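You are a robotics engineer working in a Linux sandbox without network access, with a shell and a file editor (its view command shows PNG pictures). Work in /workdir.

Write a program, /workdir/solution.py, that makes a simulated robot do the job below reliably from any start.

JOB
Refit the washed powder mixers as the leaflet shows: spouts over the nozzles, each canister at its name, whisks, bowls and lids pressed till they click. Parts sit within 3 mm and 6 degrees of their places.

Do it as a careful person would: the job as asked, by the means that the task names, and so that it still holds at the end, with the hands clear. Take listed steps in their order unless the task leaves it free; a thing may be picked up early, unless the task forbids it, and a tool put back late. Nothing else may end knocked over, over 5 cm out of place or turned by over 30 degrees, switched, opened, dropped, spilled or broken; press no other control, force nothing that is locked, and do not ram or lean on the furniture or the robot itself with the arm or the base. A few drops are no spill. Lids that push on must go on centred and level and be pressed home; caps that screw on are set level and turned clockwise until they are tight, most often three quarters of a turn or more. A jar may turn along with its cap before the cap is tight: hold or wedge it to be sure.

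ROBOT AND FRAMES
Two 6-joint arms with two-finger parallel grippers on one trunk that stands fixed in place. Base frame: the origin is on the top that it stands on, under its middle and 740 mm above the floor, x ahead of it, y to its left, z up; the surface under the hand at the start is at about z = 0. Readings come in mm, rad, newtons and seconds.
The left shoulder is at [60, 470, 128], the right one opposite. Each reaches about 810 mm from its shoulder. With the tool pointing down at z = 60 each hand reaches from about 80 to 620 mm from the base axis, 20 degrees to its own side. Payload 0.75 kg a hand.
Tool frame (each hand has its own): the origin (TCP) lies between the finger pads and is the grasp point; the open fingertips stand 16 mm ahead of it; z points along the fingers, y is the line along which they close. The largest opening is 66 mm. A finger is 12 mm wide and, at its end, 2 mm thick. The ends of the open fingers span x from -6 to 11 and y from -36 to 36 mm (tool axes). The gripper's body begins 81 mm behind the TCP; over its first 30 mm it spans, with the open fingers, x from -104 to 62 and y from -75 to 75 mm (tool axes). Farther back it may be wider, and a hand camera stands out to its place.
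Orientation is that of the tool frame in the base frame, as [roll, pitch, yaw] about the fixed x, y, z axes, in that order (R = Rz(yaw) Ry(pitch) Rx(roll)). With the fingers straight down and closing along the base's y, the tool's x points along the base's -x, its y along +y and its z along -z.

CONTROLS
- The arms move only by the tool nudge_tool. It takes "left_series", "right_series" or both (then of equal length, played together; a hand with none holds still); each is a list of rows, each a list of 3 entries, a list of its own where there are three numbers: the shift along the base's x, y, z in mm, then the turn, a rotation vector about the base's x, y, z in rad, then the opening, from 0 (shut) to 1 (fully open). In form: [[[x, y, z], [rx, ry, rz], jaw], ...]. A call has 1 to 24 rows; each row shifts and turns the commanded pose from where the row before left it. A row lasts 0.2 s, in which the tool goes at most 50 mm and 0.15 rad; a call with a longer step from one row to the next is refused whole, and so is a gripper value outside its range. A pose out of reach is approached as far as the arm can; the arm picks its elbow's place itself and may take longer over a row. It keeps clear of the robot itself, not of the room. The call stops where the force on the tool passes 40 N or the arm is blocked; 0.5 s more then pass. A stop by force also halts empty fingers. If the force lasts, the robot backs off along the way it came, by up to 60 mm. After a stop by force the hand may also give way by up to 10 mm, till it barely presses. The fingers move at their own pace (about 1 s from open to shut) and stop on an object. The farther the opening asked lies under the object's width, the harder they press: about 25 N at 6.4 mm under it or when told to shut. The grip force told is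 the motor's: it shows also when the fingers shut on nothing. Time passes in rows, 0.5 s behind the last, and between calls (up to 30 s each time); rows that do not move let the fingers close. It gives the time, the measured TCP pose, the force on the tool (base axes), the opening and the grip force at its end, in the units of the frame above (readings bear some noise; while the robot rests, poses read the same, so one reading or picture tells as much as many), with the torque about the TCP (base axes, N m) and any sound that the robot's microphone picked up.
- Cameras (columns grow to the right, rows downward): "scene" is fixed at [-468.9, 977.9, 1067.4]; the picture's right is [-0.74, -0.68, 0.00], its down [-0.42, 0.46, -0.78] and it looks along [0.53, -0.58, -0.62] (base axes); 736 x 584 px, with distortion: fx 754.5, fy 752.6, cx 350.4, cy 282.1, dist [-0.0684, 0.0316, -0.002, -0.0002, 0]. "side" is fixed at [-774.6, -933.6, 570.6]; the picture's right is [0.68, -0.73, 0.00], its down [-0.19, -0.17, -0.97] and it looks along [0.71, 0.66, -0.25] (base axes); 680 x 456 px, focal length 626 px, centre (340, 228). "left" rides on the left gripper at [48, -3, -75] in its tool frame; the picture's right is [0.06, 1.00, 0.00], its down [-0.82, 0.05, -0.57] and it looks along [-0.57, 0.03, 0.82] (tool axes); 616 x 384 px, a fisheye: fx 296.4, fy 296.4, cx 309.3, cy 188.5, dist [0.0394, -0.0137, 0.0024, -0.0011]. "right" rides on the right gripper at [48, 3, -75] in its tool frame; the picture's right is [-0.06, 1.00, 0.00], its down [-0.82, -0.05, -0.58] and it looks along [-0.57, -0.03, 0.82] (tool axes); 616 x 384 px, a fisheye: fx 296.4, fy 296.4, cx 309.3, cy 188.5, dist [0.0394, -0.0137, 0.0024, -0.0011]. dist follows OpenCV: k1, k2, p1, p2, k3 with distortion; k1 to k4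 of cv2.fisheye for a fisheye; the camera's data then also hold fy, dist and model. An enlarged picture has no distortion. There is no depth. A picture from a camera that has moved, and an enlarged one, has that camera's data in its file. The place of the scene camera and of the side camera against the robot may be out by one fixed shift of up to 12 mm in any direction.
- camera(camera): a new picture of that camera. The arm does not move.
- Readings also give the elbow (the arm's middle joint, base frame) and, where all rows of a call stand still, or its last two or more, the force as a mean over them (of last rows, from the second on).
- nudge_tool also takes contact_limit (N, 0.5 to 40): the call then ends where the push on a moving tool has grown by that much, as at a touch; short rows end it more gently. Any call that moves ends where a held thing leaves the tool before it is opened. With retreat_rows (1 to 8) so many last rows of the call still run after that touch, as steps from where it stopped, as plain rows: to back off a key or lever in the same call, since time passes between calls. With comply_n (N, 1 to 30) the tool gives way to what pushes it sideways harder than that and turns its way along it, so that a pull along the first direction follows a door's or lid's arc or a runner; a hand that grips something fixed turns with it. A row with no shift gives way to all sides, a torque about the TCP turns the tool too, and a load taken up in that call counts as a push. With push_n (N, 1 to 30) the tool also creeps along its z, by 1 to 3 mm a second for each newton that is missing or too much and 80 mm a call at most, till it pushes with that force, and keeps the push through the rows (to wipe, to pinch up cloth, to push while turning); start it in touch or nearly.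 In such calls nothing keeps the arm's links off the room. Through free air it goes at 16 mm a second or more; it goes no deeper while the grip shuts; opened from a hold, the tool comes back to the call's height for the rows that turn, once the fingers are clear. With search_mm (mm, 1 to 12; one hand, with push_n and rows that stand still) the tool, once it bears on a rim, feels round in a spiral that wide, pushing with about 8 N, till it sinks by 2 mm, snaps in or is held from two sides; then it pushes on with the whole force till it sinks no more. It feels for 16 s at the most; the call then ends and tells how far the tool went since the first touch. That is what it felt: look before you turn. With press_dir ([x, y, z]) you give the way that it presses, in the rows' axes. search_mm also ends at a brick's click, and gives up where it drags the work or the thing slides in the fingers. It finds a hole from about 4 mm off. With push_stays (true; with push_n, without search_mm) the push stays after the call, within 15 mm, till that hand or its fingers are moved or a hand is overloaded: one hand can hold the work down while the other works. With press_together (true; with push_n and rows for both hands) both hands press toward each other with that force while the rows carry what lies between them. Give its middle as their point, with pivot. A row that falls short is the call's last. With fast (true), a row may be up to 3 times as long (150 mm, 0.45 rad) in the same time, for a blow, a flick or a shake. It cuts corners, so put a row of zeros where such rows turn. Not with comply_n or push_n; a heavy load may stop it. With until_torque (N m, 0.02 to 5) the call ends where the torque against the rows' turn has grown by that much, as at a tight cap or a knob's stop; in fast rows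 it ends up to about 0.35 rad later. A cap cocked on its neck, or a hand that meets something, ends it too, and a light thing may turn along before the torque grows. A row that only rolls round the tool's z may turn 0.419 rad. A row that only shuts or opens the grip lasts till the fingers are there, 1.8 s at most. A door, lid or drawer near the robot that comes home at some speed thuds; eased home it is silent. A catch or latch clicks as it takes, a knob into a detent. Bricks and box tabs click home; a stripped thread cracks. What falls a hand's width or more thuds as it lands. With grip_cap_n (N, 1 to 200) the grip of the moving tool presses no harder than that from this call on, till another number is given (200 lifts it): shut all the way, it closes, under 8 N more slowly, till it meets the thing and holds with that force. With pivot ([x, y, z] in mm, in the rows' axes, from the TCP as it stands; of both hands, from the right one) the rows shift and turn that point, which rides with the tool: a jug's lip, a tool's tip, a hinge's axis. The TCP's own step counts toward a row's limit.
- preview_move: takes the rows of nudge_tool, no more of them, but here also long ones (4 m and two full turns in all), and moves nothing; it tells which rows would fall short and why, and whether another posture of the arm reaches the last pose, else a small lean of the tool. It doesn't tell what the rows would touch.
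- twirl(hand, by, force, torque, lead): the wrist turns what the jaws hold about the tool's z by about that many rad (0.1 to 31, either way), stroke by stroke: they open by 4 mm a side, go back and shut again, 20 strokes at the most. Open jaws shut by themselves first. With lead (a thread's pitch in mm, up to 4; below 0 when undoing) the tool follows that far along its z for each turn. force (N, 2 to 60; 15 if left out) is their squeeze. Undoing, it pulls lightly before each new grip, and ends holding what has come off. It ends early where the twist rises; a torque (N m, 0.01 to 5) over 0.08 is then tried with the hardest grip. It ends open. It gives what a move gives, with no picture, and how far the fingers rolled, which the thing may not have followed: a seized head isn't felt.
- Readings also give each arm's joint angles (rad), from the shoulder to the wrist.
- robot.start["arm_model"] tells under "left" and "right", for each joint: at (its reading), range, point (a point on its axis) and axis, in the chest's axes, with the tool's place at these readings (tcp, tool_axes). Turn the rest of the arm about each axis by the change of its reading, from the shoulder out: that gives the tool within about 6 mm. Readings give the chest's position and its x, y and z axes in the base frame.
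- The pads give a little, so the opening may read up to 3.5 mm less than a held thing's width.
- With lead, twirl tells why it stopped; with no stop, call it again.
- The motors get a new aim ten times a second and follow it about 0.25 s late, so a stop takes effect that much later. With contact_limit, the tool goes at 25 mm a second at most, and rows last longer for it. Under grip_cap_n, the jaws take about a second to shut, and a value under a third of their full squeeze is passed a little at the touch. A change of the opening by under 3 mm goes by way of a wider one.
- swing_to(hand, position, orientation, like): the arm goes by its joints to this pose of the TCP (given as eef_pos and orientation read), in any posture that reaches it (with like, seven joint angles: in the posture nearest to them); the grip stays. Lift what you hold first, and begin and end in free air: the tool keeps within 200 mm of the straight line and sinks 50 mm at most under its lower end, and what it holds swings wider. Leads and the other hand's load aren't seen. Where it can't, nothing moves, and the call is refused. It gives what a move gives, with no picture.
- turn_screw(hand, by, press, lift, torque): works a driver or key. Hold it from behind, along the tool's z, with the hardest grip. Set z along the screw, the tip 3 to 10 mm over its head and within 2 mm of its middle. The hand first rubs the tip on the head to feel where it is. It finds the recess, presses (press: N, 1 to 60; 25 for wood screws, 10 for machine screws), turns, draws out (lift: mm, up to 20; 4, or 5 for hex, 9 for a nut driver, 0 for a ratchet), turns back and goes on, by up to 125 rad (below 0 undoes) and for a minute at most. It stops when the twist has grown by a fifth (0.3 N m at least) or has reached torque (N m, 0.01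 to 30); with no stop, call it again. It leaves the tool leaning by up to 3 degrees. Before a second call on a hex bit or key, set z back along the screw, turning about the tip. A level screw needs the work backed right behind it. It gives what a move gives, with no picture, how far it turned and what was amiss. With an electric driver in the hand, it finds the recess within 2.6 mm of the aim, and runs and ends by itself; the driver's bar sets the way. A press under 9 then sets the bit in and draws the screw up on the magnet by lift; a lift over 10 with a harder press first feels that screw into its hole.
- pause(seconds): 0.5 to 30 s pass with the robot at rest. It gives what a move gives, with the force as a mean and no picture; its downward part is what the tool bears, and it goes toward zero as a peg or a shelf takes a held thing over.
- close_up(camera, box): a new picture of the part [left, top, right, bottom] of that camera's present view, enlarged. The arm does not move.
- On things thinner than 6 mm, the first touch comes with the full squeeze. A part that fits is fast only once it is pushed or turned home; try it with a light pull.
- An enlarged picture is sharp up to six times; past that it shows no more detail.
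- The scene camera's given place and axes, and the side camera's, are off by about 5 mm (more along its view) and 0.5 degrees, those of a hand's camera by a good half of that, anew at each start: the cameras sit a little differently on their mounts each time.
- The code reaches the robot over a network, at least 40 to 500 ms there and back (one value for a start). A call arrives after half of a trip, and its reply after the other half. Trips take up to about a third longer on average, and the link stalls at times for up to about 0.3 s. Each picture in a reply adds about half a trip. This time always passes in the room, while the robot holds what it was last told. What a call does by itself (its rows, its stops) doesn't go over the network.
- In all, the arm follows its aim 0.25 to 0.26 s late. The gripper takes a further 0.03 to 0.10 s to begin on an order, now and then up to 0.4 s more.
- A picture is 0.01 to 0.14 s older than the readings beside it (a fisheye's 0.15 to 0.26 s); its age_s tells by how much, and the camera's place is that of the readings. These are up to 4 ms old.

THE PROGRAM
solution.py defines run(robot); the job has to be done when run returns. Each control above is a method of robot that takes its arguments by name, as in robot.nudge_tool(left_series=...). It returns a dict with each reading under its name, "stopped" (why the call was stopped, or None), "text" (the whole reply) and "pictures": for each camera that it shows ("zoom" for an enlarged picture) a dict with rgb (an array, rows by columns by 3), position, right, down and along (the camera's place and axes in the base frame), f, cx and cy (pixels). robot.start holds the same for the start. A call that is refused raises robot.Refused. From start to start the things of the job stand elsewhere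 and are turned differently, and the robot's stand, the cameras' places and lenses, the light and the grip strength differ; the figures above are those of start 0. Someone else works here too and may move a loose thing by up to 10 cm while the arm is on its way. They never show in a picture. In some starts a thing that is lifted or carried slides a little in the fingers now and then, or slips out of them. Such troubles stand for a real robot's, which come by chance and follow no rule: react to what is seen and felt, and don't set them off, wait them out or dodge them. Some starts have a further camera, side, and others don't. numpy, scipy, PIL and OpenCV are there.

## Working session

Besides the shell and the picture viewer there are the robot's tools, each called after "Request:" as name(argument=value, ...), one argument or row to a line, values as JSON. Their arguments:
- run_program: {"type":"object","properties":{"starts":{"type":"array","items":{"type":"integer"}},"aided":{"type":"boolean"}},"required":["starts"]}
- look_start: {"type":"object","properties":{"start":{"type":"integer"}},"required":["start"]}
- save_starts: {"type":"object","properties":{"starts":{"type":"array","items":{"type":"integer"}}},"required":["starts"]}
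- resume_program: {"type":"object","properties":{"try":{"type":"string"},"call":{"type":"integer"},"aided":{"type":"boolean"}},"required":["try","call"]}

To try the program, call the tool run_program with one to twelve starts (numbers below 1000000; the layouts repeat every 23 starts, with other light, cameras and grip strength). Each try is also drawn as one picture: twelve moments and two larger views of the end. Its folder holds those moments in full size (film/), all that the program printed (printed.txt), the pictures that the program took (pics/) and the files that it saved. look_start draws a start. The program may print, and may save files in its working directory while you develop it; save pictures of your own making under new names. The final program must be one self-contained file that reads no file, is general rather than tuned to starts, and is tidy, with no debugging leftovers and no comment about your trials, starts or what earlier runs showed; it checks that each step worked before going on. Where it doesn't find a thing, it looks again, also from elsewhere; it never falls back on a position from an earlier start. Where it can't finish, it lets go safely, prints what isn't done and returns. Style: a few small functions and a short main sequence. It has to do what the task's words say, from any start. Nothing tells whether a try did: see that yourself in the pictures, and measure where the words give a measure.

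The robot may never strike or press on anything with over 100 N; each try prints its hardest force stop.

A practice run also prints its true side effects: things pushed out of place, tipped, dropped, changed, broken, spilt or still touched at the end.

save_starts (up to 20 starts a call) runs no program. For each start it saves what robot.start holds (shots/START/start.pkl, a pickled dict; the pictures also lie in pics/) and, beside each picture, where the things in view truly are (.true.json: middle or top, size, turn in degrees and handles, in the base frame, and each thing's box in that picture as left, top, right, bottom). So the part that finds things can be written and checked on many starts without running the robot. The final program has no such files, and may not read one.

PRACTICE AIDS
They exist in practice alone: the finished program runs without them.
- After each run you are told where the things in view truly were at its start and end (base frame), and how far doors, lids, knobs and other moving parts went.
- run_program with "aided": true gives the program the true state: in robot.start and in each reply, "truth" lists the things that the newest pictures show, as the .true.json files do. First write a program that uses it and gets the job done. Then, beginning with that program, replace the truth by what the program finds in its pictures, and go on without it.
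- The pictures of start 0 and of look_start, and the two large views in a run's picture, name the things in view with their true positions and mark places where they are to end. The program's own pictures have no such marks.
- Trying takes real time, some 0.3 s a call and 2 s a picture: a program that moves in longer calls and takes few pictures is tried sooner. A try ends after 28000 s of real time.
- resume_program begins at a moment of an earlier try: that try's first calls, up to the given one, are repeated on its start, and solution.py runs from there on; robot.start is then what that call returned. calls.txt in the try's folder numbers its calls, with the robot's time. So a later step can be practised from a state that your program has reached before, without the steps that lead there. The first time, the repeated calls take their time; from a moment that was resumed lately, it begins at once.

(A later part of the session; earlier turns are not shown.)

```bash
cd /workdir; cat dev/src/n_main.py dev/src/m_work.py
```

```text
# ----------------------------------------------------------------- the job

def rider(bench, part):
    """The loose part that lies on this one, or else the part itself."""
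    for other in bench.standing(part):
        points = apply(other.T, other.kind.specks)
        above = points[:, 2].mean() > apply(part.T, part.kind.specks)[:, 2].mean()
        inside = clearances(np.insert(points, 3, 0, axis=1), set_at(part.T, part.kind.solids)) < -1
        if other.kind is NOZZLE and other.lane is None and above and inside.any():
            other.bound = LANES[0] if other.T[1, 3] > bench.gauge.machine[1, 3] else LANES[1]
            return other
    return part


def next_pick(bench, kind, lanes):
    """The easiest pick that brings a part of that kind nearer to one of the lanes."""
    while len(bench.loose(kind)) < len(lanes):
        look_for(bench, kind)
    picks = []
    for part, part.bound in zip(sorted(bench.loose(kind), key=lambda part: -part.T[1, 3]), lanes):
        top = rider(bench, part)
        picks.append(plan_pick(bench, top, bench.seat(kind, part.bound) if top is part else None))
    pick = min(picks, key=lambda pick: pick.cost + 3 * (not pick.direct))
    if np.isinf(pick.cost):
        bench.lose(pick.part)
        raise Trouble(f"no hand can get at the {pick.part.kind.name}")
    return pick


def give_up_load(bench, arm):
    """A part has left the fingers: it may have fallen into its seat, or else it is lost."""
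    part, T = arm.load, arm.tool() @ arm.load.in_hand
    seat = bench.seat(part.kind, part.bound)
    if norm((T - seat)[:2, 3]) < 15 and (T - seat)[2, 3] < 70:
        let_go(arm, seat)
        check_seat(bench, arm, part)
    else:
        part.T, part.in_hand, arm.load = T, None, None
        bench.lose(part)
        arm.grip(opening(part.width), grip_cap_n=200)


def free_hands(bench):
    """After trouble: set down what is still held, and take the open hands up and away from the work."""
    for arm in bench.arms:
        if arm.load:
            arm.grip(0)
        if holds(arm):
            withdraw(arm, 25, 0)
            put_down(bench, arm)
        elif arm.load:
            give_up_load(bench, arm)
        if arm_clearance(arm, arm.true_joints()[None], hand_balls(0), bench.solids())[0] < 15 or arm.tool()[2, 3] < 110:
            withdraw(arm, *RETREAT)
        arm.fix = np.eye(4)


def refit(bench, kind, lanes):
    """Seat a part of that kind in each of the lanes.  After trouble, try anew and shun the postures in which it came."""
    troubles, troubled = [], False
    for arm in bench.arms:
        arm.shunned = []
    for _ in range(16):
        save(bench)  #DEV
        try:
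            if troubled:
                free_hands(bench)
            troubled, empty = False, [lane for lane in lanes if not bench.is_seated(kind, lane)]
            if not empty:
                return
            pick = next_pick(bench, kind, empty)
            take(bench, pick)
            (put_on if pick.direct else put_down)(bench, pick.arm)
        except Trouble as trouble:
            troubles, troubled = troubles + [str(trouble)], True
            if troubles.count(str(trouble)) > 4:
                raise
            print(f"Trying again: {trouble}")
            for arm in bench.arms:
                arm.shunned.append(arm.true_joints())
    raise Trouble(f"the {kind.name} could not be fitted")


def steps(matcha):
    """The leaflet's steps, given the lane that is named MATCHA."""
    return ([(kind, LANES) for kind in (SEAL, WHISK, NOZZLE, BOWL, TRAP)]
            + [(MATCHA, [matcha]), (COCOA, [-matcha]), (LID, LANES)])


def park(bench):
    """Let go of anything still held and take both hands home."""
    for _ in range(3):
        try:
            free_hands(bench)
            return bench.clear_for(None)
        except Trouble as trouble:
            print(f"While parking: {trouble}")


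def report(bench):
    for kind, lanes in steps(LANES[0]):
        missing = len(lanes) - sum(thing.kind is kind and thing.lane is not None for thing in bench.things)
        if missing:
            print(f"Not done: {missing} {kind.name} still to be fitted")


def run(robot):
    bench = Bench(robot)
    try:
        matcha = take_stock(bench, survey(bench))
        for kind, lanes in steps(matcha):
            refit(bench, kind, lanes)
    except Trouble as trouble:
        print(f"Giving up: {trouble}")
    park(bench)
    report(bench)
# ------------------------------------------------------- picking and placing

def headed(view, kind, T, screens=NOTHING):
    """T, and whether the picture allows it.  A bowl's round body tells nothing of its heading,
    so that is taken from the spout alone, where enough of it is in sight."""
    if kind is not BOWL:
        return T, True
    screens, B = screens + CUP.edgeless().placed(T), both(T[:3, :3])
    fits = [measure(view, SPOUT, T @ flat(0, 0, 0, yaw * DEG), B @ spread(0.2, (0.3, 0.3, 3)) @ B.T, screens, stages=(6, 4, 3))
            for yaw in sorted(either(0, 24, 4), key=abs)]
    spout = max(fits, key=lambda fit: fit.support * (fit.count > 18))
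    log('  spout own %d sup %.2f %d turn %.1f' % (fits[0].count, spout.support, spout.count, yaw_of(inv(T) @ spout.T) / DEG))  #DEV
    if fits[0].count > 18 and spout.support > 0.6:
        return T @ flat(0, 0, 0, yaw_of(inv(T) @ spout.T)), True
    return T, fits[0].count < 24


def see(bench, arm, part, mm):
    """Measure a standing part that is known to so many mm; if it is not there, it is lost."""
    view = arm.look(around(part.T, part.kind, 2 * mm + 6))
    doubt, screens = spread((mm, mm, 2.5), (0.7, 0.7, 4) if upright(part.T) else 4), bench.screens(part.T, part)
    fit = max((measure(view, part.kind.shape, part.T, doubt, screens, reach=pixels_for(view, part.T, reach), stages=(12, 6, 4))
               for reach in (mm, 2.5 * mm)), key=lambda fit: fit.support)
    log('  see', part.kind.name, arm.robot.n, 'sup %.2f' % fit.support, fit.count, f1(offset(fit.T, part.T) * K6))  #DEV
    T, likely = headed(view, part.kind, fit.T, screens)
    if fit.support < 0.45 or not likely:
        bench.lose(part)
        raise Trouble(f"the {part.kind.name} is not where it was")
    part.T = T


def holds(arm):
    return arm.load is not None and 0.3 * arm.load.width < arm.read("finger_gap") < arm.load.width + 5


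def held_shape(arm):
    """The shape of the held part; a seal that is gripped across is pressed flat."""
    part = arm.load
    scale = min(1, (arm.read("finger_gap") + 0.5) / part.width) if part.kind is SEAL and part.width > 30 else 1
    return part.kind.shape.placed(inv(part.in_hand) @ np.diag([1, scale, 1, 1]) @ part.in_hand)


def sight_load(arm, view):
    """Measure how the part sits in the fingers, in which it may have slid or swung."""
    part, tool = arm.load, arm.tool()
    if not holds(arm):
        raise Trouble(f"the {part.kind.name} is not in the fingers")
    doubt = both(tool[:3, :3]) @ spread((3, 1, 3), (2, 6, 3)) @ both(tool[:3, :3]).T
    fits = []
    for swing, mm in ((0, 1.5), (0, 8), (10, 8), (-10, 8), (22, 8), (-22, 8)):
        T = tool @ pose(rot(swing * DEG * Y)) @ part.in_hand
        A = lever(T[:3, 3] - tool[:3, 3])
        fits.append(measure(view, held_shape(arm), T, A @ doubt @ A.T, reach=pixels_for(view, tool, mm), stages=(12, 6, 4)))
        best = max(fits, key=lambda fit: fit.support - 0.01 * norm(fit.T[:3, 3] - (tool @ part.in_hand)[:3, 3]))
        if len(fits) > 1 and best.support > 0.62:
            break
    log('  held', arm.robot.n, 'sup %.2f' % best.support, best.count, f1(offset(best.T, tool @ part.in_hand) * K6), len(fits), 'gap', arm.read('finger_gap'))  #DEV
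    if best.support > 0.45:
        part.in_hand = inv(tool) @ headed(view, part.kind, best.T)[0]


def sight_machine_closely(bench, arm, view, part):
    """Put the hand's pose right by the machine, past a part."""
    machine, T = bench.gauge.machine, part.T if part.in_hand is None else arm.tool() @ part.in_hand
    screens = part.kind.shape.edgeless().placed(T)
    for thing in bench.standing(part):
        screens += thing.kind.shape.edgeless().placed(thing.T) if thing.lane else NOTHING
    fit = measure(view, bench.landmark(part), machine, camera_doubt(view, machine, 2, 0.4), screens,
                  reach=pixels_for(view, T, 3), stages=(9, 5, 3, 3))
    before = arm.tool()  #DEV
    if fit.support > 0.42:
        arm.fix = machine @ inv(fit.T) @ arm.fix
        view.camera = arm.tool() @ arm.mount
    log('  mach sup %.2f' % fit.support, fit.count, f1(offset(arm.tool(), before) * K6))  #DEV


def take(bench, pick):
    """Pick a part up."""
    arm, part, kind = pick.arm, pick.part, pick.part.kind
    log('TAKE', kind.name, arm.side, 'call', arm.robot.n, 'cost %.1f' % pick.cost, 'lean %.0f' % (np.arccos(-pick.held[2, 2]) / DEG), 'width', pick.width, 'direct', pick.direct)  #DEV
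    bench.clear_for(arm)
    arm.jaw, arm.fix = opening(pick.width) / FULL_GAP, np.eye(4)
    travel(arm, backed(part.T @ pick.open, *approach(pick.steep, 60)), bench.solids())
    see(bench, arm, part, 6)
    arm.settle(backed(part.T @ pick.open, *approach(pick.steep, 20)), within=2.5, level=5)
    see(bench, arm, part, 1.5)
    arm.settle(part.T @ pick.open, within=1.5, level=2)
    part.in_hand, part.width, arm.load = inv(arm.tool()) @ part.T @ pick.open @ inv(pick.held), pick.width, part
    part.in_hand[1, 3] -= (part.in_hand @ pick.held)[1, 3]
    arm.grip(0, grip_cap_n=kind.squeeze)
    log('  gap', arm.read('finger_gap'), arm.read('grip_force'), f1(offset(part.T @ pick.open, arm.tool()) * K6))  #DEV
    if not holds(arm) or arm.slide(backed(arm.tool(), *lift(pick.steep, part.T))):
        raise Trouble(f"the {kind.name} did not come up")
    sight_load(arm, arm.look(around(arm.tool() @ part.in_hand, kind, 12)))


def sight(bench, arm, seat):
    """Measure the held part and the hand against the machine; tell how far the part is from the seat."""
    part = arm.load
    view = arm.look(np.vstack([around(arm.tool() @ part.in_hand, part.kind, 8), around(seat, part.kind, 45)]))
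    sight_load(arm, view)
    sight_machine_closely(bench, arm, view, part)
    return offset(arm.tool() @ part.in_hand, seat)


def tell(arm, seat, tag):  #DEV
    log('  ', tag, f1(offset(arm.tool() @ arm.load.in_hand, seat) * K6), 'F', f1(arm.read('contact_force')), 'gap', arm.read('finger_gap'))  #DEV


def push(arm, force, rows=6, **options):
    """Bear down with that force, and tell whether something clicked."""
    arm.play([STILL] * rows, push_n=force, press_dir=[0, 0, -1], **options)
    return clicked(arm)


def clicked(arm):
    return "snap" in (arm.reading.get("heard") or "")


def best_turn(bench, arm, T):
    """Of the poses that look the same as T, the one that the hand reaches best with its load."""
    part = arm.load
    ways = turned_ways(T, part.kind.turns)
    costs = tool_costs(arm, ways @ inv(part.in_hand), part.width, place_way(part.kind.hover), bench.solids())
    log('  turn cost %.1f' % costs.min())  #DEV
    if np.isinf(costs.min()):
        raise Trouble(f"the {part.kind.name} cannot be set there as it is held")
    return ways[costs.argmin()]


def lower_to(arm, T, height, **options):
    arm.settle(backed(T @ inv(arm.load.in_hand), height, 0), arm.load.in_hand[:3, 3], **options)


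def press_home(bench, arm, seat, leeway):
    """Lower the held part from just over its seat and press it in; tell whether it went home.  If it comes down
    on the rim, it feels for the way, but only within the leeway (mm), and is never pressed hard off centre."""
    part, kind = arm.load, arm.load.kind
    way = seat[:3, 3] - (arm.tool() @ part.in_hand)[:3, 3]
    arm.slide(shifted(arm.tool(), np.maximum(way, -13)), 0.7)
    tell(arm, seat, 'down')  #DEV
    if clicked(arm) or push(arm, 5, 6 + int(kind.depth / 5)):
        return True
    tell(arm, seat, 'push')  #DEV
    miss = sight(bench, arm, seat)
    if miss[2] > (kind.depth - 3 if kind.clicks else 2.6):
        if norm(miss[:2]) > leeway:
            return False
        if push(arm, 8, search_mm=4):
            return True
        tell(arm, seat, 'search')  #DEV
        miss = sight(bench, arm, seat)
    log('   miss', f1(miss * K6))  #DEV
    if kind.clicks:
        return norm(miss[:2]) < 3.2 and miss[2] > -5 and any(push(arm, force) for force in (13, 20, 28))
    return miss[2] < kind.depth - 4


def withdraw(arm, up, back):
    """Draw the hand up and back; after pressing, the first go may fall short."""
    goal = backed(arm.tool(), up, back)
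    for _ in range(3):
        if arm.slide(goal) or norm(offset(goal, arm.tool())[:3]) < 8:
            break


def let_go(arm, T):
    """Open and draw back, leaving the part at T."""
    part = arm.load
    arm.grip(opening(part.width), grip_cap_n=200)
    tell(arm, T, 'open')  #DEV
    part.T, part.in_hand, arm.load = T, None, None
    withdraw(arm, *RETREAT)


def ease_off(arm):
    push(arm, 1, 4, comply_n=1)


def pat_down(bench, arm, seal, T):
    """Press with the fingertips on the highest point of a seal that sits cocked on its boss, at T."""
    rim, tip, solids = apply(turned_ways(T, 24), [(17.7, 0, 9)])[:, 0], (3.9, 0, 15.9), bench.solids(seal)
    tools = hand_pose(rim[rim[:, 2].argmax()], *grid(ROUND, (0, 10, 20, 30)) * DEG) @ inv(flat(*tip))
    costs = tool_costs(arm, tools, 0, [(20, 0), RETREAT], solids) + norm(tools[:, :3, 0] - arm.tool()[:3, 0], axis=1)
    arm.jaw = 0
    travel(arm, backed(tools[costs.argmin()], 20, 0), solids)
    arm.settle(backed(tools[costs.argmin()], 5, 0), tip)
    push(arm, 8, 10)
    log('  PAT', f1(apply(arm.tool(), tip) - T[:3, 3]))  #DEV
    withdraw(arm, *RETREAT)
    arm.grip(FULL_GAP)


def inspect(bench, arm, part):
    """Measure a part that should be in its seat at part.T, or else is cocked there: its pose, and how well that is borne out."""
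    kind, view, screens = part.kind, arm.look(around(part.T, part.kind, 35)), bench.screens(part.T, part)
    sight_machine_closely(bench, arm, view, part)

    def fit_from(T, mm):
        return measure(view, kind.shape, T, spread(mm, 2 * mm), screens, reach=pixels_for(view, T, 2 * mm), stages=(12, 6, 4))

    best, tilt = fit_from(part.T, 1), min(0.26, kind.depth / kind.size.min())
    others = [fit_from(part.T, 5)]
    if best.support < 0.64:
        others += [fit_from(moved(part.T, np.r_[Z * kind.depth / 2, turn(2, a * DEG) @ X * tilt]), 3.5) for a in range(0, 360, 45)]
    fit = max([best] + others, key=lambda fit: fit.support + 0.1 * (fit is best))
    log('  CHECK', kind.name, arm.robot.n, *['sup %.2f ' % f.support + f1(offset(f.T, part.T) * K6) for f in {best, fit}])  #DEV
    return headed(view, kind, fit.T, screens)[0], fit.support


def is_home(kind, miss):
    return norm(miss[:2]) < 3.5 and miss[2] < 3 and norm(miss[3:5]) < 6 * DEG and (kind.turns > 2 or abs(miss[5]) < 6 * DEG)


def check_seat(bench, arm, part):
    """Look whether a part that was let go sits in its seat, from other sides too if in doubt; if not, it is loose again."""
    kind, seat = part.kind, part.T
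    for side in (0.4, -0.4, None):
        T, support = inspect(bench, arm, part)
        if support > 0.58 and is_home(kind, offset(T, seat)):
            part.lane = part.bound
            return
        if side and kind is SEAL and support > 0.55 and norm(offset(T, seat)[:2]) < 5:
            pat_down(bench, arm, part, T)
        elif side:
            travel(arm, viewpoint(arm, seat[:3, 3], (0.5, side, -1), 210, bench.solids()), bench.solids())
    part.T = T
    if support < 0.5:
        bench.lose(part)
    raise Trouble(f"the {kind.name} is not right in its seat")


def put_on(bench, arm):
    """Seat the held part.  A seal is only started on its boss, and drops the rest of the way."""
    part, kind = arm.load, arm.load.kind
    seat = best_turn(bench, arm, bench.seat(kind, part.bound))
    travel(arm, backed(seat @ inv(part.in_hand), kind.hover + 3, 0), bench.solids())
    for leeway in (1.8, 1.8, 3, 5):
        sight(bench, arm, seat)
        lower_to(arm, seat, kind.depth + 9, within=1.5)
        sight(bench, arm, seat)
        lower_to(arm, seat, kind.depth + 3.5, within=0.8, heading=min(0.025, 0.9 / kind.size.max()))
        tell(arm, seat, 'over')  #DEV
        if kind is SEAL:
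            lower_to(arm, seat, kind.depth - 3, within=0.8, level=2.5, tries=3)
            tell(arm, seat, 'down')  #DEV
        elif press_home(bench, arm, seat, leeway):
            ease_off(arm)
        else:
            withdraw(arm, kind.depth + 12 - (arm.tool() @ part.in_hand - seat)[2, 3], 0)
            continue
        let_go(arm, seat)
        return check_seat(bench, arm, part)
    raise Trouble(f"the {kind.name} does not go home")


def put_down(bench, arm):
    """Set the held part down on the table, at a place from which it can be taken to a seat.
    A part that is let go aslant falls as it may, and has to be looked for."""
    part = arm.load
    arm.fix = np.eye(4)
    T = best_turn(bench, arm, stopover(bench, arm, bench.seat(part.kind, part.bound)))
    travel(arm, backed(T @ inv(part.in_hand), 30, 0), bench.solids())
    sight_load(arm, arm.look(around(T, part.kind, 30)))
    lower_to(arm, T, 3, within=3)
    if upright(T):
        push(arm, 3)
        tell(arm, T, 'set down')  #DEV
        ease_off(arm)
    let_go(arm, shifted(T, (arm.tool() @ part.in_hand - T)[:3, 3] * [1, 1, 0]))
    if not upright(T):
        bench.lose(part)
```

```bash
cd /workdir; cat dev/src/j_plan.py dev/src/k_bench.py dev/src/i_kinds.py
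```

```text
# ---------------------------------------------------------- choosing grasps

RETREAT = (25, 35)


def turned_ways(T, turns):
    return T @ flat(0, 0, 0, np.arange(turns) * 2 * np.pi / turns)


def opening(width):
    return np.minimum(FULL_GAP, width + 18)


def tool_costs(arm, tools, widths, way, solids):
    """How awkward each tool pose is, with its way in and out as (up, back) pairs; inf if it cannot be.
    At the pose itself the fingertips may come as near to things as they have to."""
    q = [joint_angles(backed(tools, *step), arm.shoulder) for step in [(0, 0)] + way]
    room, widths = np.min([joint_room(arm, angles) for angles in q], 0), np.broadcast_to(widths, len(tools))
    clear = np.where(room > 0, 30.0, -1.0)
    for (step, angles), width in itertools.product(enumerate(q), set(widths)):
        rows, balls = np.nonzero((clear > 0) & (widths == width))[0], hand_balls(opening(width))
        if len(rows):
            clear[rows] = np.minimum(clear[rows], arm_clearance(arm, angles[rows], balls[balls[:, 2] < (99 if step else -25)], solids))
    strain = (np.maximum(0, 0.3 - room) / 0.15) ** 2 + 0.1 * q[0][:, 3] ** 2 + 0.03 * q[0][:, 5] ** 2
    strain += (tools[:, 2, 3] < 60) * (tools[:, 2, 1] / 0.26) ** 2
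    for bad in arm.shunned:
        strain += 4 * np.exp(-(norm((np.array(q) - bad) * LEVERS, axis=2).min(0) / 80) ** 2)
    return np.where(clear > 1, strain + (np.maximum(0, 10 - clear) / 2.5) ** 2, np.inf)


def approach(steep, distance):
    return 3 + distance / 30 + 0.6 * steep * distance, (1 - steep) * distance


def lift(steep, T):
    """Straight up out of a socket; from the table, the way that the hand came."""
    return (32, 0) if T[2, 3] > 4 and T[2, 2] > 0.9 else (14 + 20 * steep, 22 * (1 - steep))


def pick_costs(arm, grasps, part, solids):
    tools = part.T @ grasps.open
    way = [(8, 0), approach(grasps.steep, 20), approach(grasps.steep, 60), lift(grasps.steep, part.T)]
    tips = apply(tools, [(-1.2, 0, 15.9), (9, 0, 15.9)])[..., 2].min(1) - np.abs(tools[:, 2, 1]) * opening(grasps.width) / 2
    ground = apply(part.T, part.kind.shape.edges[:, :3])[:, 2].min()
    return np.where(tips > ground - 0.5, grasps.dislike + tool_costs(arm, tools, grasps.width, way, solids), np.inf)


def place_way(hover):
    return [(8, 0), (hover, 0), RETREAT]


@functools.lru_cache()
def blindness(arm):
    """For each grasp of a bowl, a cost for how little of the spout the hand's camera then sees."""
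    jaws = fingers(58).placed(inv(arm.mount))
    counts = [len(seen_edges(arm.lens, SPOUT, T, jaws + CUP.placed(T))) for T in inv(BOWL.grasps.held @ arm.mount)]
    return (np.maximum(0, 30 - np.array(counts)) / 9) ** 2


def place_costs(arm, kind, T, solids):
    """For each grasp, the least cost among those that the part's symmetry makes equal to it."""
    grasps = kind.grasps
    least = np.full(len(grasps.held), np.inf)
    np.minimum.at(least, grasps.family, tool_costs(arm, T @ grasps.held, grasps.width, place_way(kind.hover), solids))
    return least[grasps.family] + (blindness(arm) if kind is BOWL else 0)


class Pick:
    """The cheapest in a table of costs, which has a row for each arm and a column for each grasp.
    If it is direct, the hand can take the part straight to its seat."""

    def __init__(self, bench, part, grasps, costs, direct=False):
        arm, n = np.unravel_index(np.argmin(costs), np.shape(costs))
        self.part, self.arm, self.cost, self.direct = part, bench.arms[arm], np.min(costs), direct
        self.held, self.open, self.width, self.steep = grasps.held[n], grasps.open[n], grasps.width[n], grasps.steep[n]


def plan_pick(bench, part, seat):
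    """How to pick a part up: so that it can go to the seat, unless that is much the harder way."""
    kind, solids = part.kind, bench.solids(part)
    picks = np.array([pick_costs(arm, kind.grasps, part, solids) for arm in bench.arms])
    easiest = Pick(bench, part, kind.grasps, picks)
    if easiest.cost > 5:
        rough = Pick(bench, part, kind.rough, [3 + pick_costs(arm, kind.rough, part, solids) for arm in bench.arms])
        easiest = min(easiest, rough, key=lambda pick: pick.cost)
    if seat is None:
        return easiest
    direct = Pick(bench, part, kind.grasps, picks + [place_costs(arm, kind, seat, solids) for arm in bench.arms], True)
    return direct if direct.cost < easiest.cost + 4 else easiest


def stopover_costs(bench, arm, seat, places):
    """For each place (24 headings at each spot), what it costs to set the load down there and take it on to the seat."""
    part, kind, grasps, solids = arm.load, arm.load.kind, arm.load.kind.grasps, bench.solids()
    rim = kind.shape.edges[::len(kind.shape.edges) // 40, :3]
    room = clearances(np.insert(apply(places, rim), 3, 0, axis=2), solids).min(1)
    alike = kind.turns if upright(places[0]) else 1

    def from_above(tool):
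        return min(turned_ways(np.eye(4), kind.turns) @ tool, key=lambda way: (places[0] @ way)[2, 2])

    def costs_at(arm, tool, width):
        costs = np.full(len(places), np.inf)
        costs[room > 15] = tool_costs(arm, places[room > 15] @ from_above(tool), width, place_way(35), solids)
        return costs.reshape(-1, alike, 24 // alike).min(1, keepdims=True).repeat(alike, 1).ravel()

    onward = np.array([place_costs(other, kind, seat, solids) + grasps.dislike for other in bench.arms])
    handy = [n for n in np.unique(grasps.family, return_index=True)[1] if (places[0] @ from_above(grasps.held[n]))[2, 2] < -0.6]
    best = sorted(itertools.product((0, 1), handy), key=lambda pair: onward[pair])[:6]
    costs = functools.reduce(np.minimum, [onward[a, n] + costs_at(bench.arms[a], grasps.held[n], grasps.width[n]) for a, n in best], 30)
    own = costs_at(arm, inv(part.in_hand), part.width)
    return np.where(own < 8, costs + own + (np.maximum(0, 45 - room) / 15) ** 2, np.inf)


def stopover(bench, arm, seat):
    """A free place on the table where the hand can set its load down, as nearly upright as may be.
    A part that is to tip upright from a steep slant is let go a little higher, to leave room for the hand."""
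    part, back = arm.load, -inv(arm.load.in_hand)[:3, 2]
    x, y, yaw = grid(range(90, 480, 30), range(-330, 331, 30), np.array(ROUND) * DEG)
    for pitch in part.kind.pitches:
        places = flat(x, y, 25 * (45 < pitch < 78), yaw) @ tipped(part.kind.shape, pitch, np.arctan2(back[1], back[0]))
        costs = stopover_costs(bench, arm, seat, places)
        log('  stopover pitch %d cost %.1f' % (pitch, costs.min()))  #DEV
        if np.isfinite(costs.min()):
            return places[np.argmin(costs + norm(places[:, :3, 3] - arm.tool()[:3, 3], axis=1) / 600)]
    raise Trouble(f"no free place for the {part.kind.name}")
# --------------------------------------------------------------- the bench

UNSEEN = [cuboid(0, 800, -650, 650, 0, 110), cuboid(170, 560, -200, 200, 0, 150), cuboid(560, 800, -650, 650, 0, 270)]


class Bench:
    """All that the program knows of the table."""

    def __init__(self, robot):
        self.arms = [Arm(robot, side) for side in ("left", "right")]
        self.gauge, self.wall, self.area, self.things, self.lost = None, None, None, [], {}

    def standing(self, without=None):
        return [thing for thing in self.things if thing is not without and thing.in_hand is None]

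    def seated_bulk(self, without=None):
        return [thing for thing in self.standing(without) if thing.lane and thing.kind not in (SEAL, WHISK, NOZZLE)]

    def loose(self, kind):
        return [thing for thing in self.things if thing.kind is kind and thing.lane is None]

    def lose(self, part):
        """Forget where a part is, but for where to look first."""
        self.things.remove(part)
        self.lost[part.kind] = [self.ground(part.T[None, :3, 3])[0]] + self.lost.get(part.kind, [])[:2]

    def is_seated(self, kind, lane):
        return any(thing.kind is kind and thing.lane == lane for thing in self.things)

    def seat(self, kind, lane):
        return self.gauge.machine @ flat(kind.seat[0], lane, kind.seat[1])

    def solids(self, without=None):
        if self.wall is None:
            return ROBOT_SOLIDS + UNSEEN
        return (ROBOT_SOLIDS + [self.wall] + set_at(self.gauge.machine, MACHINE_SOLIDS)
                + [solid for thing in self.standing(without) for solid in set_at(thing.T, thing.kind.solids)])

    def ground(self, places):
        """The places, set down on the table, the machine or the larger parts on it."""
        places = places * [1.0, 1, 0]
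        tops = [solid for thing in self.seated_bulk() for solid in set_at(thing.T, thing.kind.solids)]
        for T, half, is_round in set_at(self.gauge.machine, MACHINE_SOLIDS[:2]) + tops:
            over = clearances(np.insert(places * [1, 1, 0] + T[2, 3] * Z, 3, 0, axis=-1), [(T, half, is_round)]) < 0
            places[..., 2] = np.maximum(places[..., 2], over * (T[2, 3] + half[2]))
        return places

    def screens(self, near, without=None):
        """The machine and the things that may hide something at that place."""
        return sum((thing.kind.shape.edgeless().placed(thing.T) for thing in self.standing(without)
                    if norm(thing.T[:2, 3] - near[:2, 3]) < 170), MACHINE.edgeless().placed(self.gauge.machine))

    def landmark(self, without=None):
        """The shape of the machine with the larger parts that it has on by now."""
        return sum((thing.kind.shape.placed(inv(self.gauge.machine) @ thing.T) for thing in self.seated_bulk(without)), MACHINE)

    def clear_for(self, arm):
        """Send the other arm home."""
        for other in self.arms:
            if other is not arm and norm(other.tool()[:3, 3] - home(other)[:3, 3]) > 40:
                travel(other, home(other), self.solids())


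def around(T, kind, margin):
    points = kind.shape.edges[:, :3]
    return apply(T, list(itertools.product(*zip(points.min(0) - margin, points.max(0) + margin))))


def pixels_for(view, T, mm):
    return int(mm * view.focal[0] / norm(T[:3, 3] - view.camera[:3, 3]))


# ------------------------------------------------------------ kinds of parts

ROUND, FINELY = np.arange(0, 360, 15), np.arange(0, 360, 7.5)


def either(first, last, step=10):
    """Angles from first to last, and their negatives."""
    return np.unique(np.outer(range(first, last + 1, step), (1, -1)))


def grip(height, floor, width, headings=ROUND, leans=either(0, 60), x=0, side=0, tips=0, twists=0, bite=14, dislike=0):
    """The ways to take a part at one height, where it has that width, with the fingertips no lower than the floor
    and at most a bite past that spot.  The fingers may come askew by a tip or a twist, which the part follows as they
    shut.  Leans of over 60 degrees are for a part that has fallen over."""
    return grid(height, floor, width, headings, leans, x, side, tips, twists, bite, dislike)


class Grasps:
    """Tool poses, in a part's axes, that grip it; they are reached along the fingers, or steeply from above."""

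    def __init__(self, grips, turns, steeps):
        rows = np.hstack(grips)
        height, floor, self.width, heading, lean, x, side, tip, twist, bite, dislike = np.tile(rows, len(steeps))
        self.steep = np.repeat(steeps, rows.shape[1])
        slant = np.where(np.abs(lean) > 60, np.abs(lean) / 10 - 3, (lean / 35) ** 2 + (np.maximum(0, lean - 15) / 25) ** 2)
        self.dislike = dislike + slant + (twist / 20) ** 2
        self.family = np.unique(np.c_[x, lean, heading % (360 // turns)], axis=0, return_inverse=True)[1].ravel()
        lean, tip = lean * DEG, tip * DEG
        depth = height - floor - 5 * np.abs(np.sin(lean)) - self.width / 2 * np.abs(np.sin(tip))
        bite = np.minimum(depth / np.maximum(np.cos(lean), 0.01), bite)
        spot = flat(x, 0, height, heading * DEG) @ flat(0, side)
        hand = pose(turn(1, np.pi - lean)) @ flat(-3.5, 0, bite - 15.9)
        self.held, self.open = spot @ hand, spot @ pose(turn(2, twist * DEG) @ turn(0, tip)) @ hand


class Kind:
    """What is known of a thing: its colour, looks and bulk, how many turns leave it the same, and how it may be
    found at the start if not upright on the table."""

    def __init__(self, name, colour, shape, solids, turns, rests=()):
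        self.name, self.colour, self.shape, self.solids, self.turns = name, colour, shape, solids, turns
        self.rests, self.size = [np.eye(4), *rests], np.ptp(shape.edges[:, :2], axis=0)
        self.known_by(shape, shape, turns)

    def known_by(self, coloured, body, body_turns, spout=None, jogs=np.eye(4)[None]):
        """The faces that show its colour; its body, which so many turns leave the same but for the spout;
        and the steps by which its colour alone may misplace it."""
        self.specks, self.body, self.body_turns, self.spout, self.jogs = coloured.specks(60), body, body_turns, spout, jogs
        return self

    def seated(self, x, z, depth, over=0.0, clicks=False):
        """Its seat in a lane, how deep it goes into that, and from what height it has to come down."""
        self.seat, self.depth, self.hover, self.clicks = (x, z), depth, max(over, depth) + 16, clicks
        return self

    def gripped(self, *grips, squeeze=25.0):
        """The grips that can seat it."""
        self.grasps, self.squeeze = Grasps(grips, self.turns, (0,)), squeeze
        return self

    def rescued(self, *grips, pitches):
        """The grips that only serve to get it out of a tight spot or to stand it up, and how far from upright
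        it may then be let go (degrees, the best first)."""
        self.rough, self.pitches = Grasps(grips, self.turns, (0, 1)), pitches
        return self


def lying(degrees, middle, height):
    """A part tipped over by so many degrees, with the point that far up its axis at that height."""
    return pose(rot(Y * degrees * DEG), Z * height) @ flat(0, 0, -middle)


def tipped(shape, degrees, heading=0.0):
    """A shape on the table's origin, tipped over so that its side at that heading comes up."""
    R = turn(1, -degrees * DEG) @ turn(2, -heading)
    points = shape.edges[:, :3] @ R.T
    return pose(R, -points.min(0) - np.ptp(points, axis=0) * [0.5, 0.5, 0])


def canister(name, colour):
    return (Kind(name, colour, CANISTER_SHAPE, [cuboid(-55.1, 55.1, -27.9, 27.9, 0, 100), cuboid(-106, -55, -9.2, 9.2, 5, 32)], 1)
            .known_by(walls(-55.1, 55.1, -27.9, 27.9, 0, 35, 0.1), box(-55.1, 55.1, -27.9, 27.9, 0, 100), 2, CHUTE,
                      flat(*grid((0, 18, -18), 0, 0, either(0, 36, 12) * DEG)))
            .seated(BAY_X, TOWER, 7.9)
            .gripped(grip(86, 70, 55.8, (0, 180), x=-8), grip(86, 70, 55.8, (0, 180), x=(-25, 10), dislike=1.5))
            .rescued(grip(86, 70, 55.8, (0, 180), SLANTS, x=(-8, -25, 10)),
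                     grip(101, 87, 2.7, (90, 270), either(35, 50, 5), side=(53.7, -53.7), bite=20, dislike=3),
                     grip(14, 0, 55.8, (0, 180), either(110, 170), x=(-8, 20)), pitches=(0, 12, 90, 180)))


SLANTS = either(0, 55, 5)
SEAL = (Kind("seal", "red", SEAL_SHAPE, [cylinder(20, 0, 9)], 24).seated(0, DECK, 10.3, 21)
        .gripped(grip(6, 1.5, 40), squeeze=6)
        .rescued(grip(6, 1.5, 4.7, FINELY, SLANTS, side=(17.7, -17.7), tips=either(0, 10)), pitches=(0, 30, 60)))
WHISK = (Kind("whisk", "white", WHISK_SHAPE, [cylinder(14, 0, 8), cylinder(6.5, 0, 26)], 24).seated(0, 66.3, 9.5, clicks=True)
         .gripped(grip(19, 10, 13))
         .rescued(grip(20, 11, 13, FINELY, SLANTS, tips=either(0, 20)), grip(18, 0, 13, ROUND, either(60, 110), bite=5),
                  pitches=(0, 20, 40, 110)))
NOZZLE = (Kind("nozzle", "amber", NOZZLE_SHAPE, [cylinder(7.5, 0, 22), cylinder(11.6, 21.6, 34)], 24,
               [lying(79.5, 17, 10.4), flat(0, 0, 8), lying(64, 17, 14)])
          .seated(HOLE_X, BRACKET - 21.6, 21.6).gripped(grip(29, 23.5, 23.1))
          .rescued(grip(28, 21.5, 23.1, FINELY, either(0, 110), bite=6.5), grip(8, 0, 15, ROUND, either(120, 170), bite=6.5),
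                   pitches=(0, 80, 110, 180)))
BOWL = (Kind("bowl", "grey", CUP + SPOUT, [cylinder(24.1, 0, 40), cylinder(29, 36, 62), cuboid(-57, -20, -5, 5, 7, 28)], 1)
        .known_by(lathe([(28, 50), (28, 62), (26, 62), (26, 50)]), CUP, 36, SPOUT).seated(0, DECK, 10.3, 36.4, clicks=True)
        .gripped(grip(55, 46, 58))
        .rescued(grip(55, 47, 3.7, ROUND, SLANTS, side=(27.1, -27.1)), grip(54, 0, 58, ROUND, either(40, 110), bite=9),
                 grip(9, 0, 48.2, np.r_[-45:46:15, 135:226:15], either(120, 170), bite=9), pitches=(0, 15, 84, 110, 180)))
TRAP = (Kind("steam trap", "black", TRAP_SHAPE, [cylinder(29, 0, 20)], 24).seated(0, DECK + 54, 8).gripped(grip(14.5, 9, 58))
        .rescued(grip(13.5, 5, 12.2, FINELY, SLANTS, side=(22.9, -22.9), tips=either(0, 30)),
                 grip(12, 0, 58, ROUND, either(70, 170), bite=5), pitches=(0, 25, 50, 65, 75, 180)))
MATCHA, COCOA = canister("matcha canister", "green"), canister("cocoa canister", "brown")
LID = (Kind("lid", "black", LID_SHAPE, [cuboid(-55.5, 55.5, -28.3, 28.3, 0, 13.1), cuboid(-25, 25, -6.6, 6.6, 0, 27.6)], 2)
       .seated(BAY_X, TOWER + 93.2, 6.8, clicks=True)
       .gripped(grip(22, 15, 13.2, (0, 180)), grip(22, 15, 50, (90, 270), dislike=1.5))
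       .rescued(grip(22, 15, 13.2, (0, 180), SLANTS, (0, -15, 15), tips=either(0, 10), twists=either(0, 30)),
                grip(10, -20, 56.5, (0, 180), either(70, 170), tips=either(0, 30), twists=either(0, 30), bite=4),
                pitches=(0, 25, 50, 65, 75, 180)))
STAND = Kind("nozzle stand", "blue", STAND_SHAPE,
             [cuboid(-50, 50, -25, 25, 0, 8), cylinder(11.5, 0, 22, 26), cylinder(11.5, 0, 22, -26)], 2)
LEAFLET = Kind("leaflet", "white", LEAFLET_SHAPE,
               [cuboid(0, 97, -212, 212, 0, 265)] + set_at(pose(rot(20 * DEG * Y), (-96.5, 0, 0)), [cuboid(-2, 90, -212, 212, 0, 283)]), 1)
LEAFLET.specks = np.array([(-96.5 + z * 0.364, y, z) for y in range(-203, 204, 14) for z in (6, 16)])
LEAFLET.jogs = flat(0, either(0, 120, 20))


class Thing:
    """A part or a bystander.  bound is the lane that it is meant for, lane the one in which it is seated;
    in_hand and width are set while it is held."""

    def __init__(self, kind, T):
        self.kind, self.T = kind, T
        self.bound = self.lane = self.in_hand = self.width = None
```

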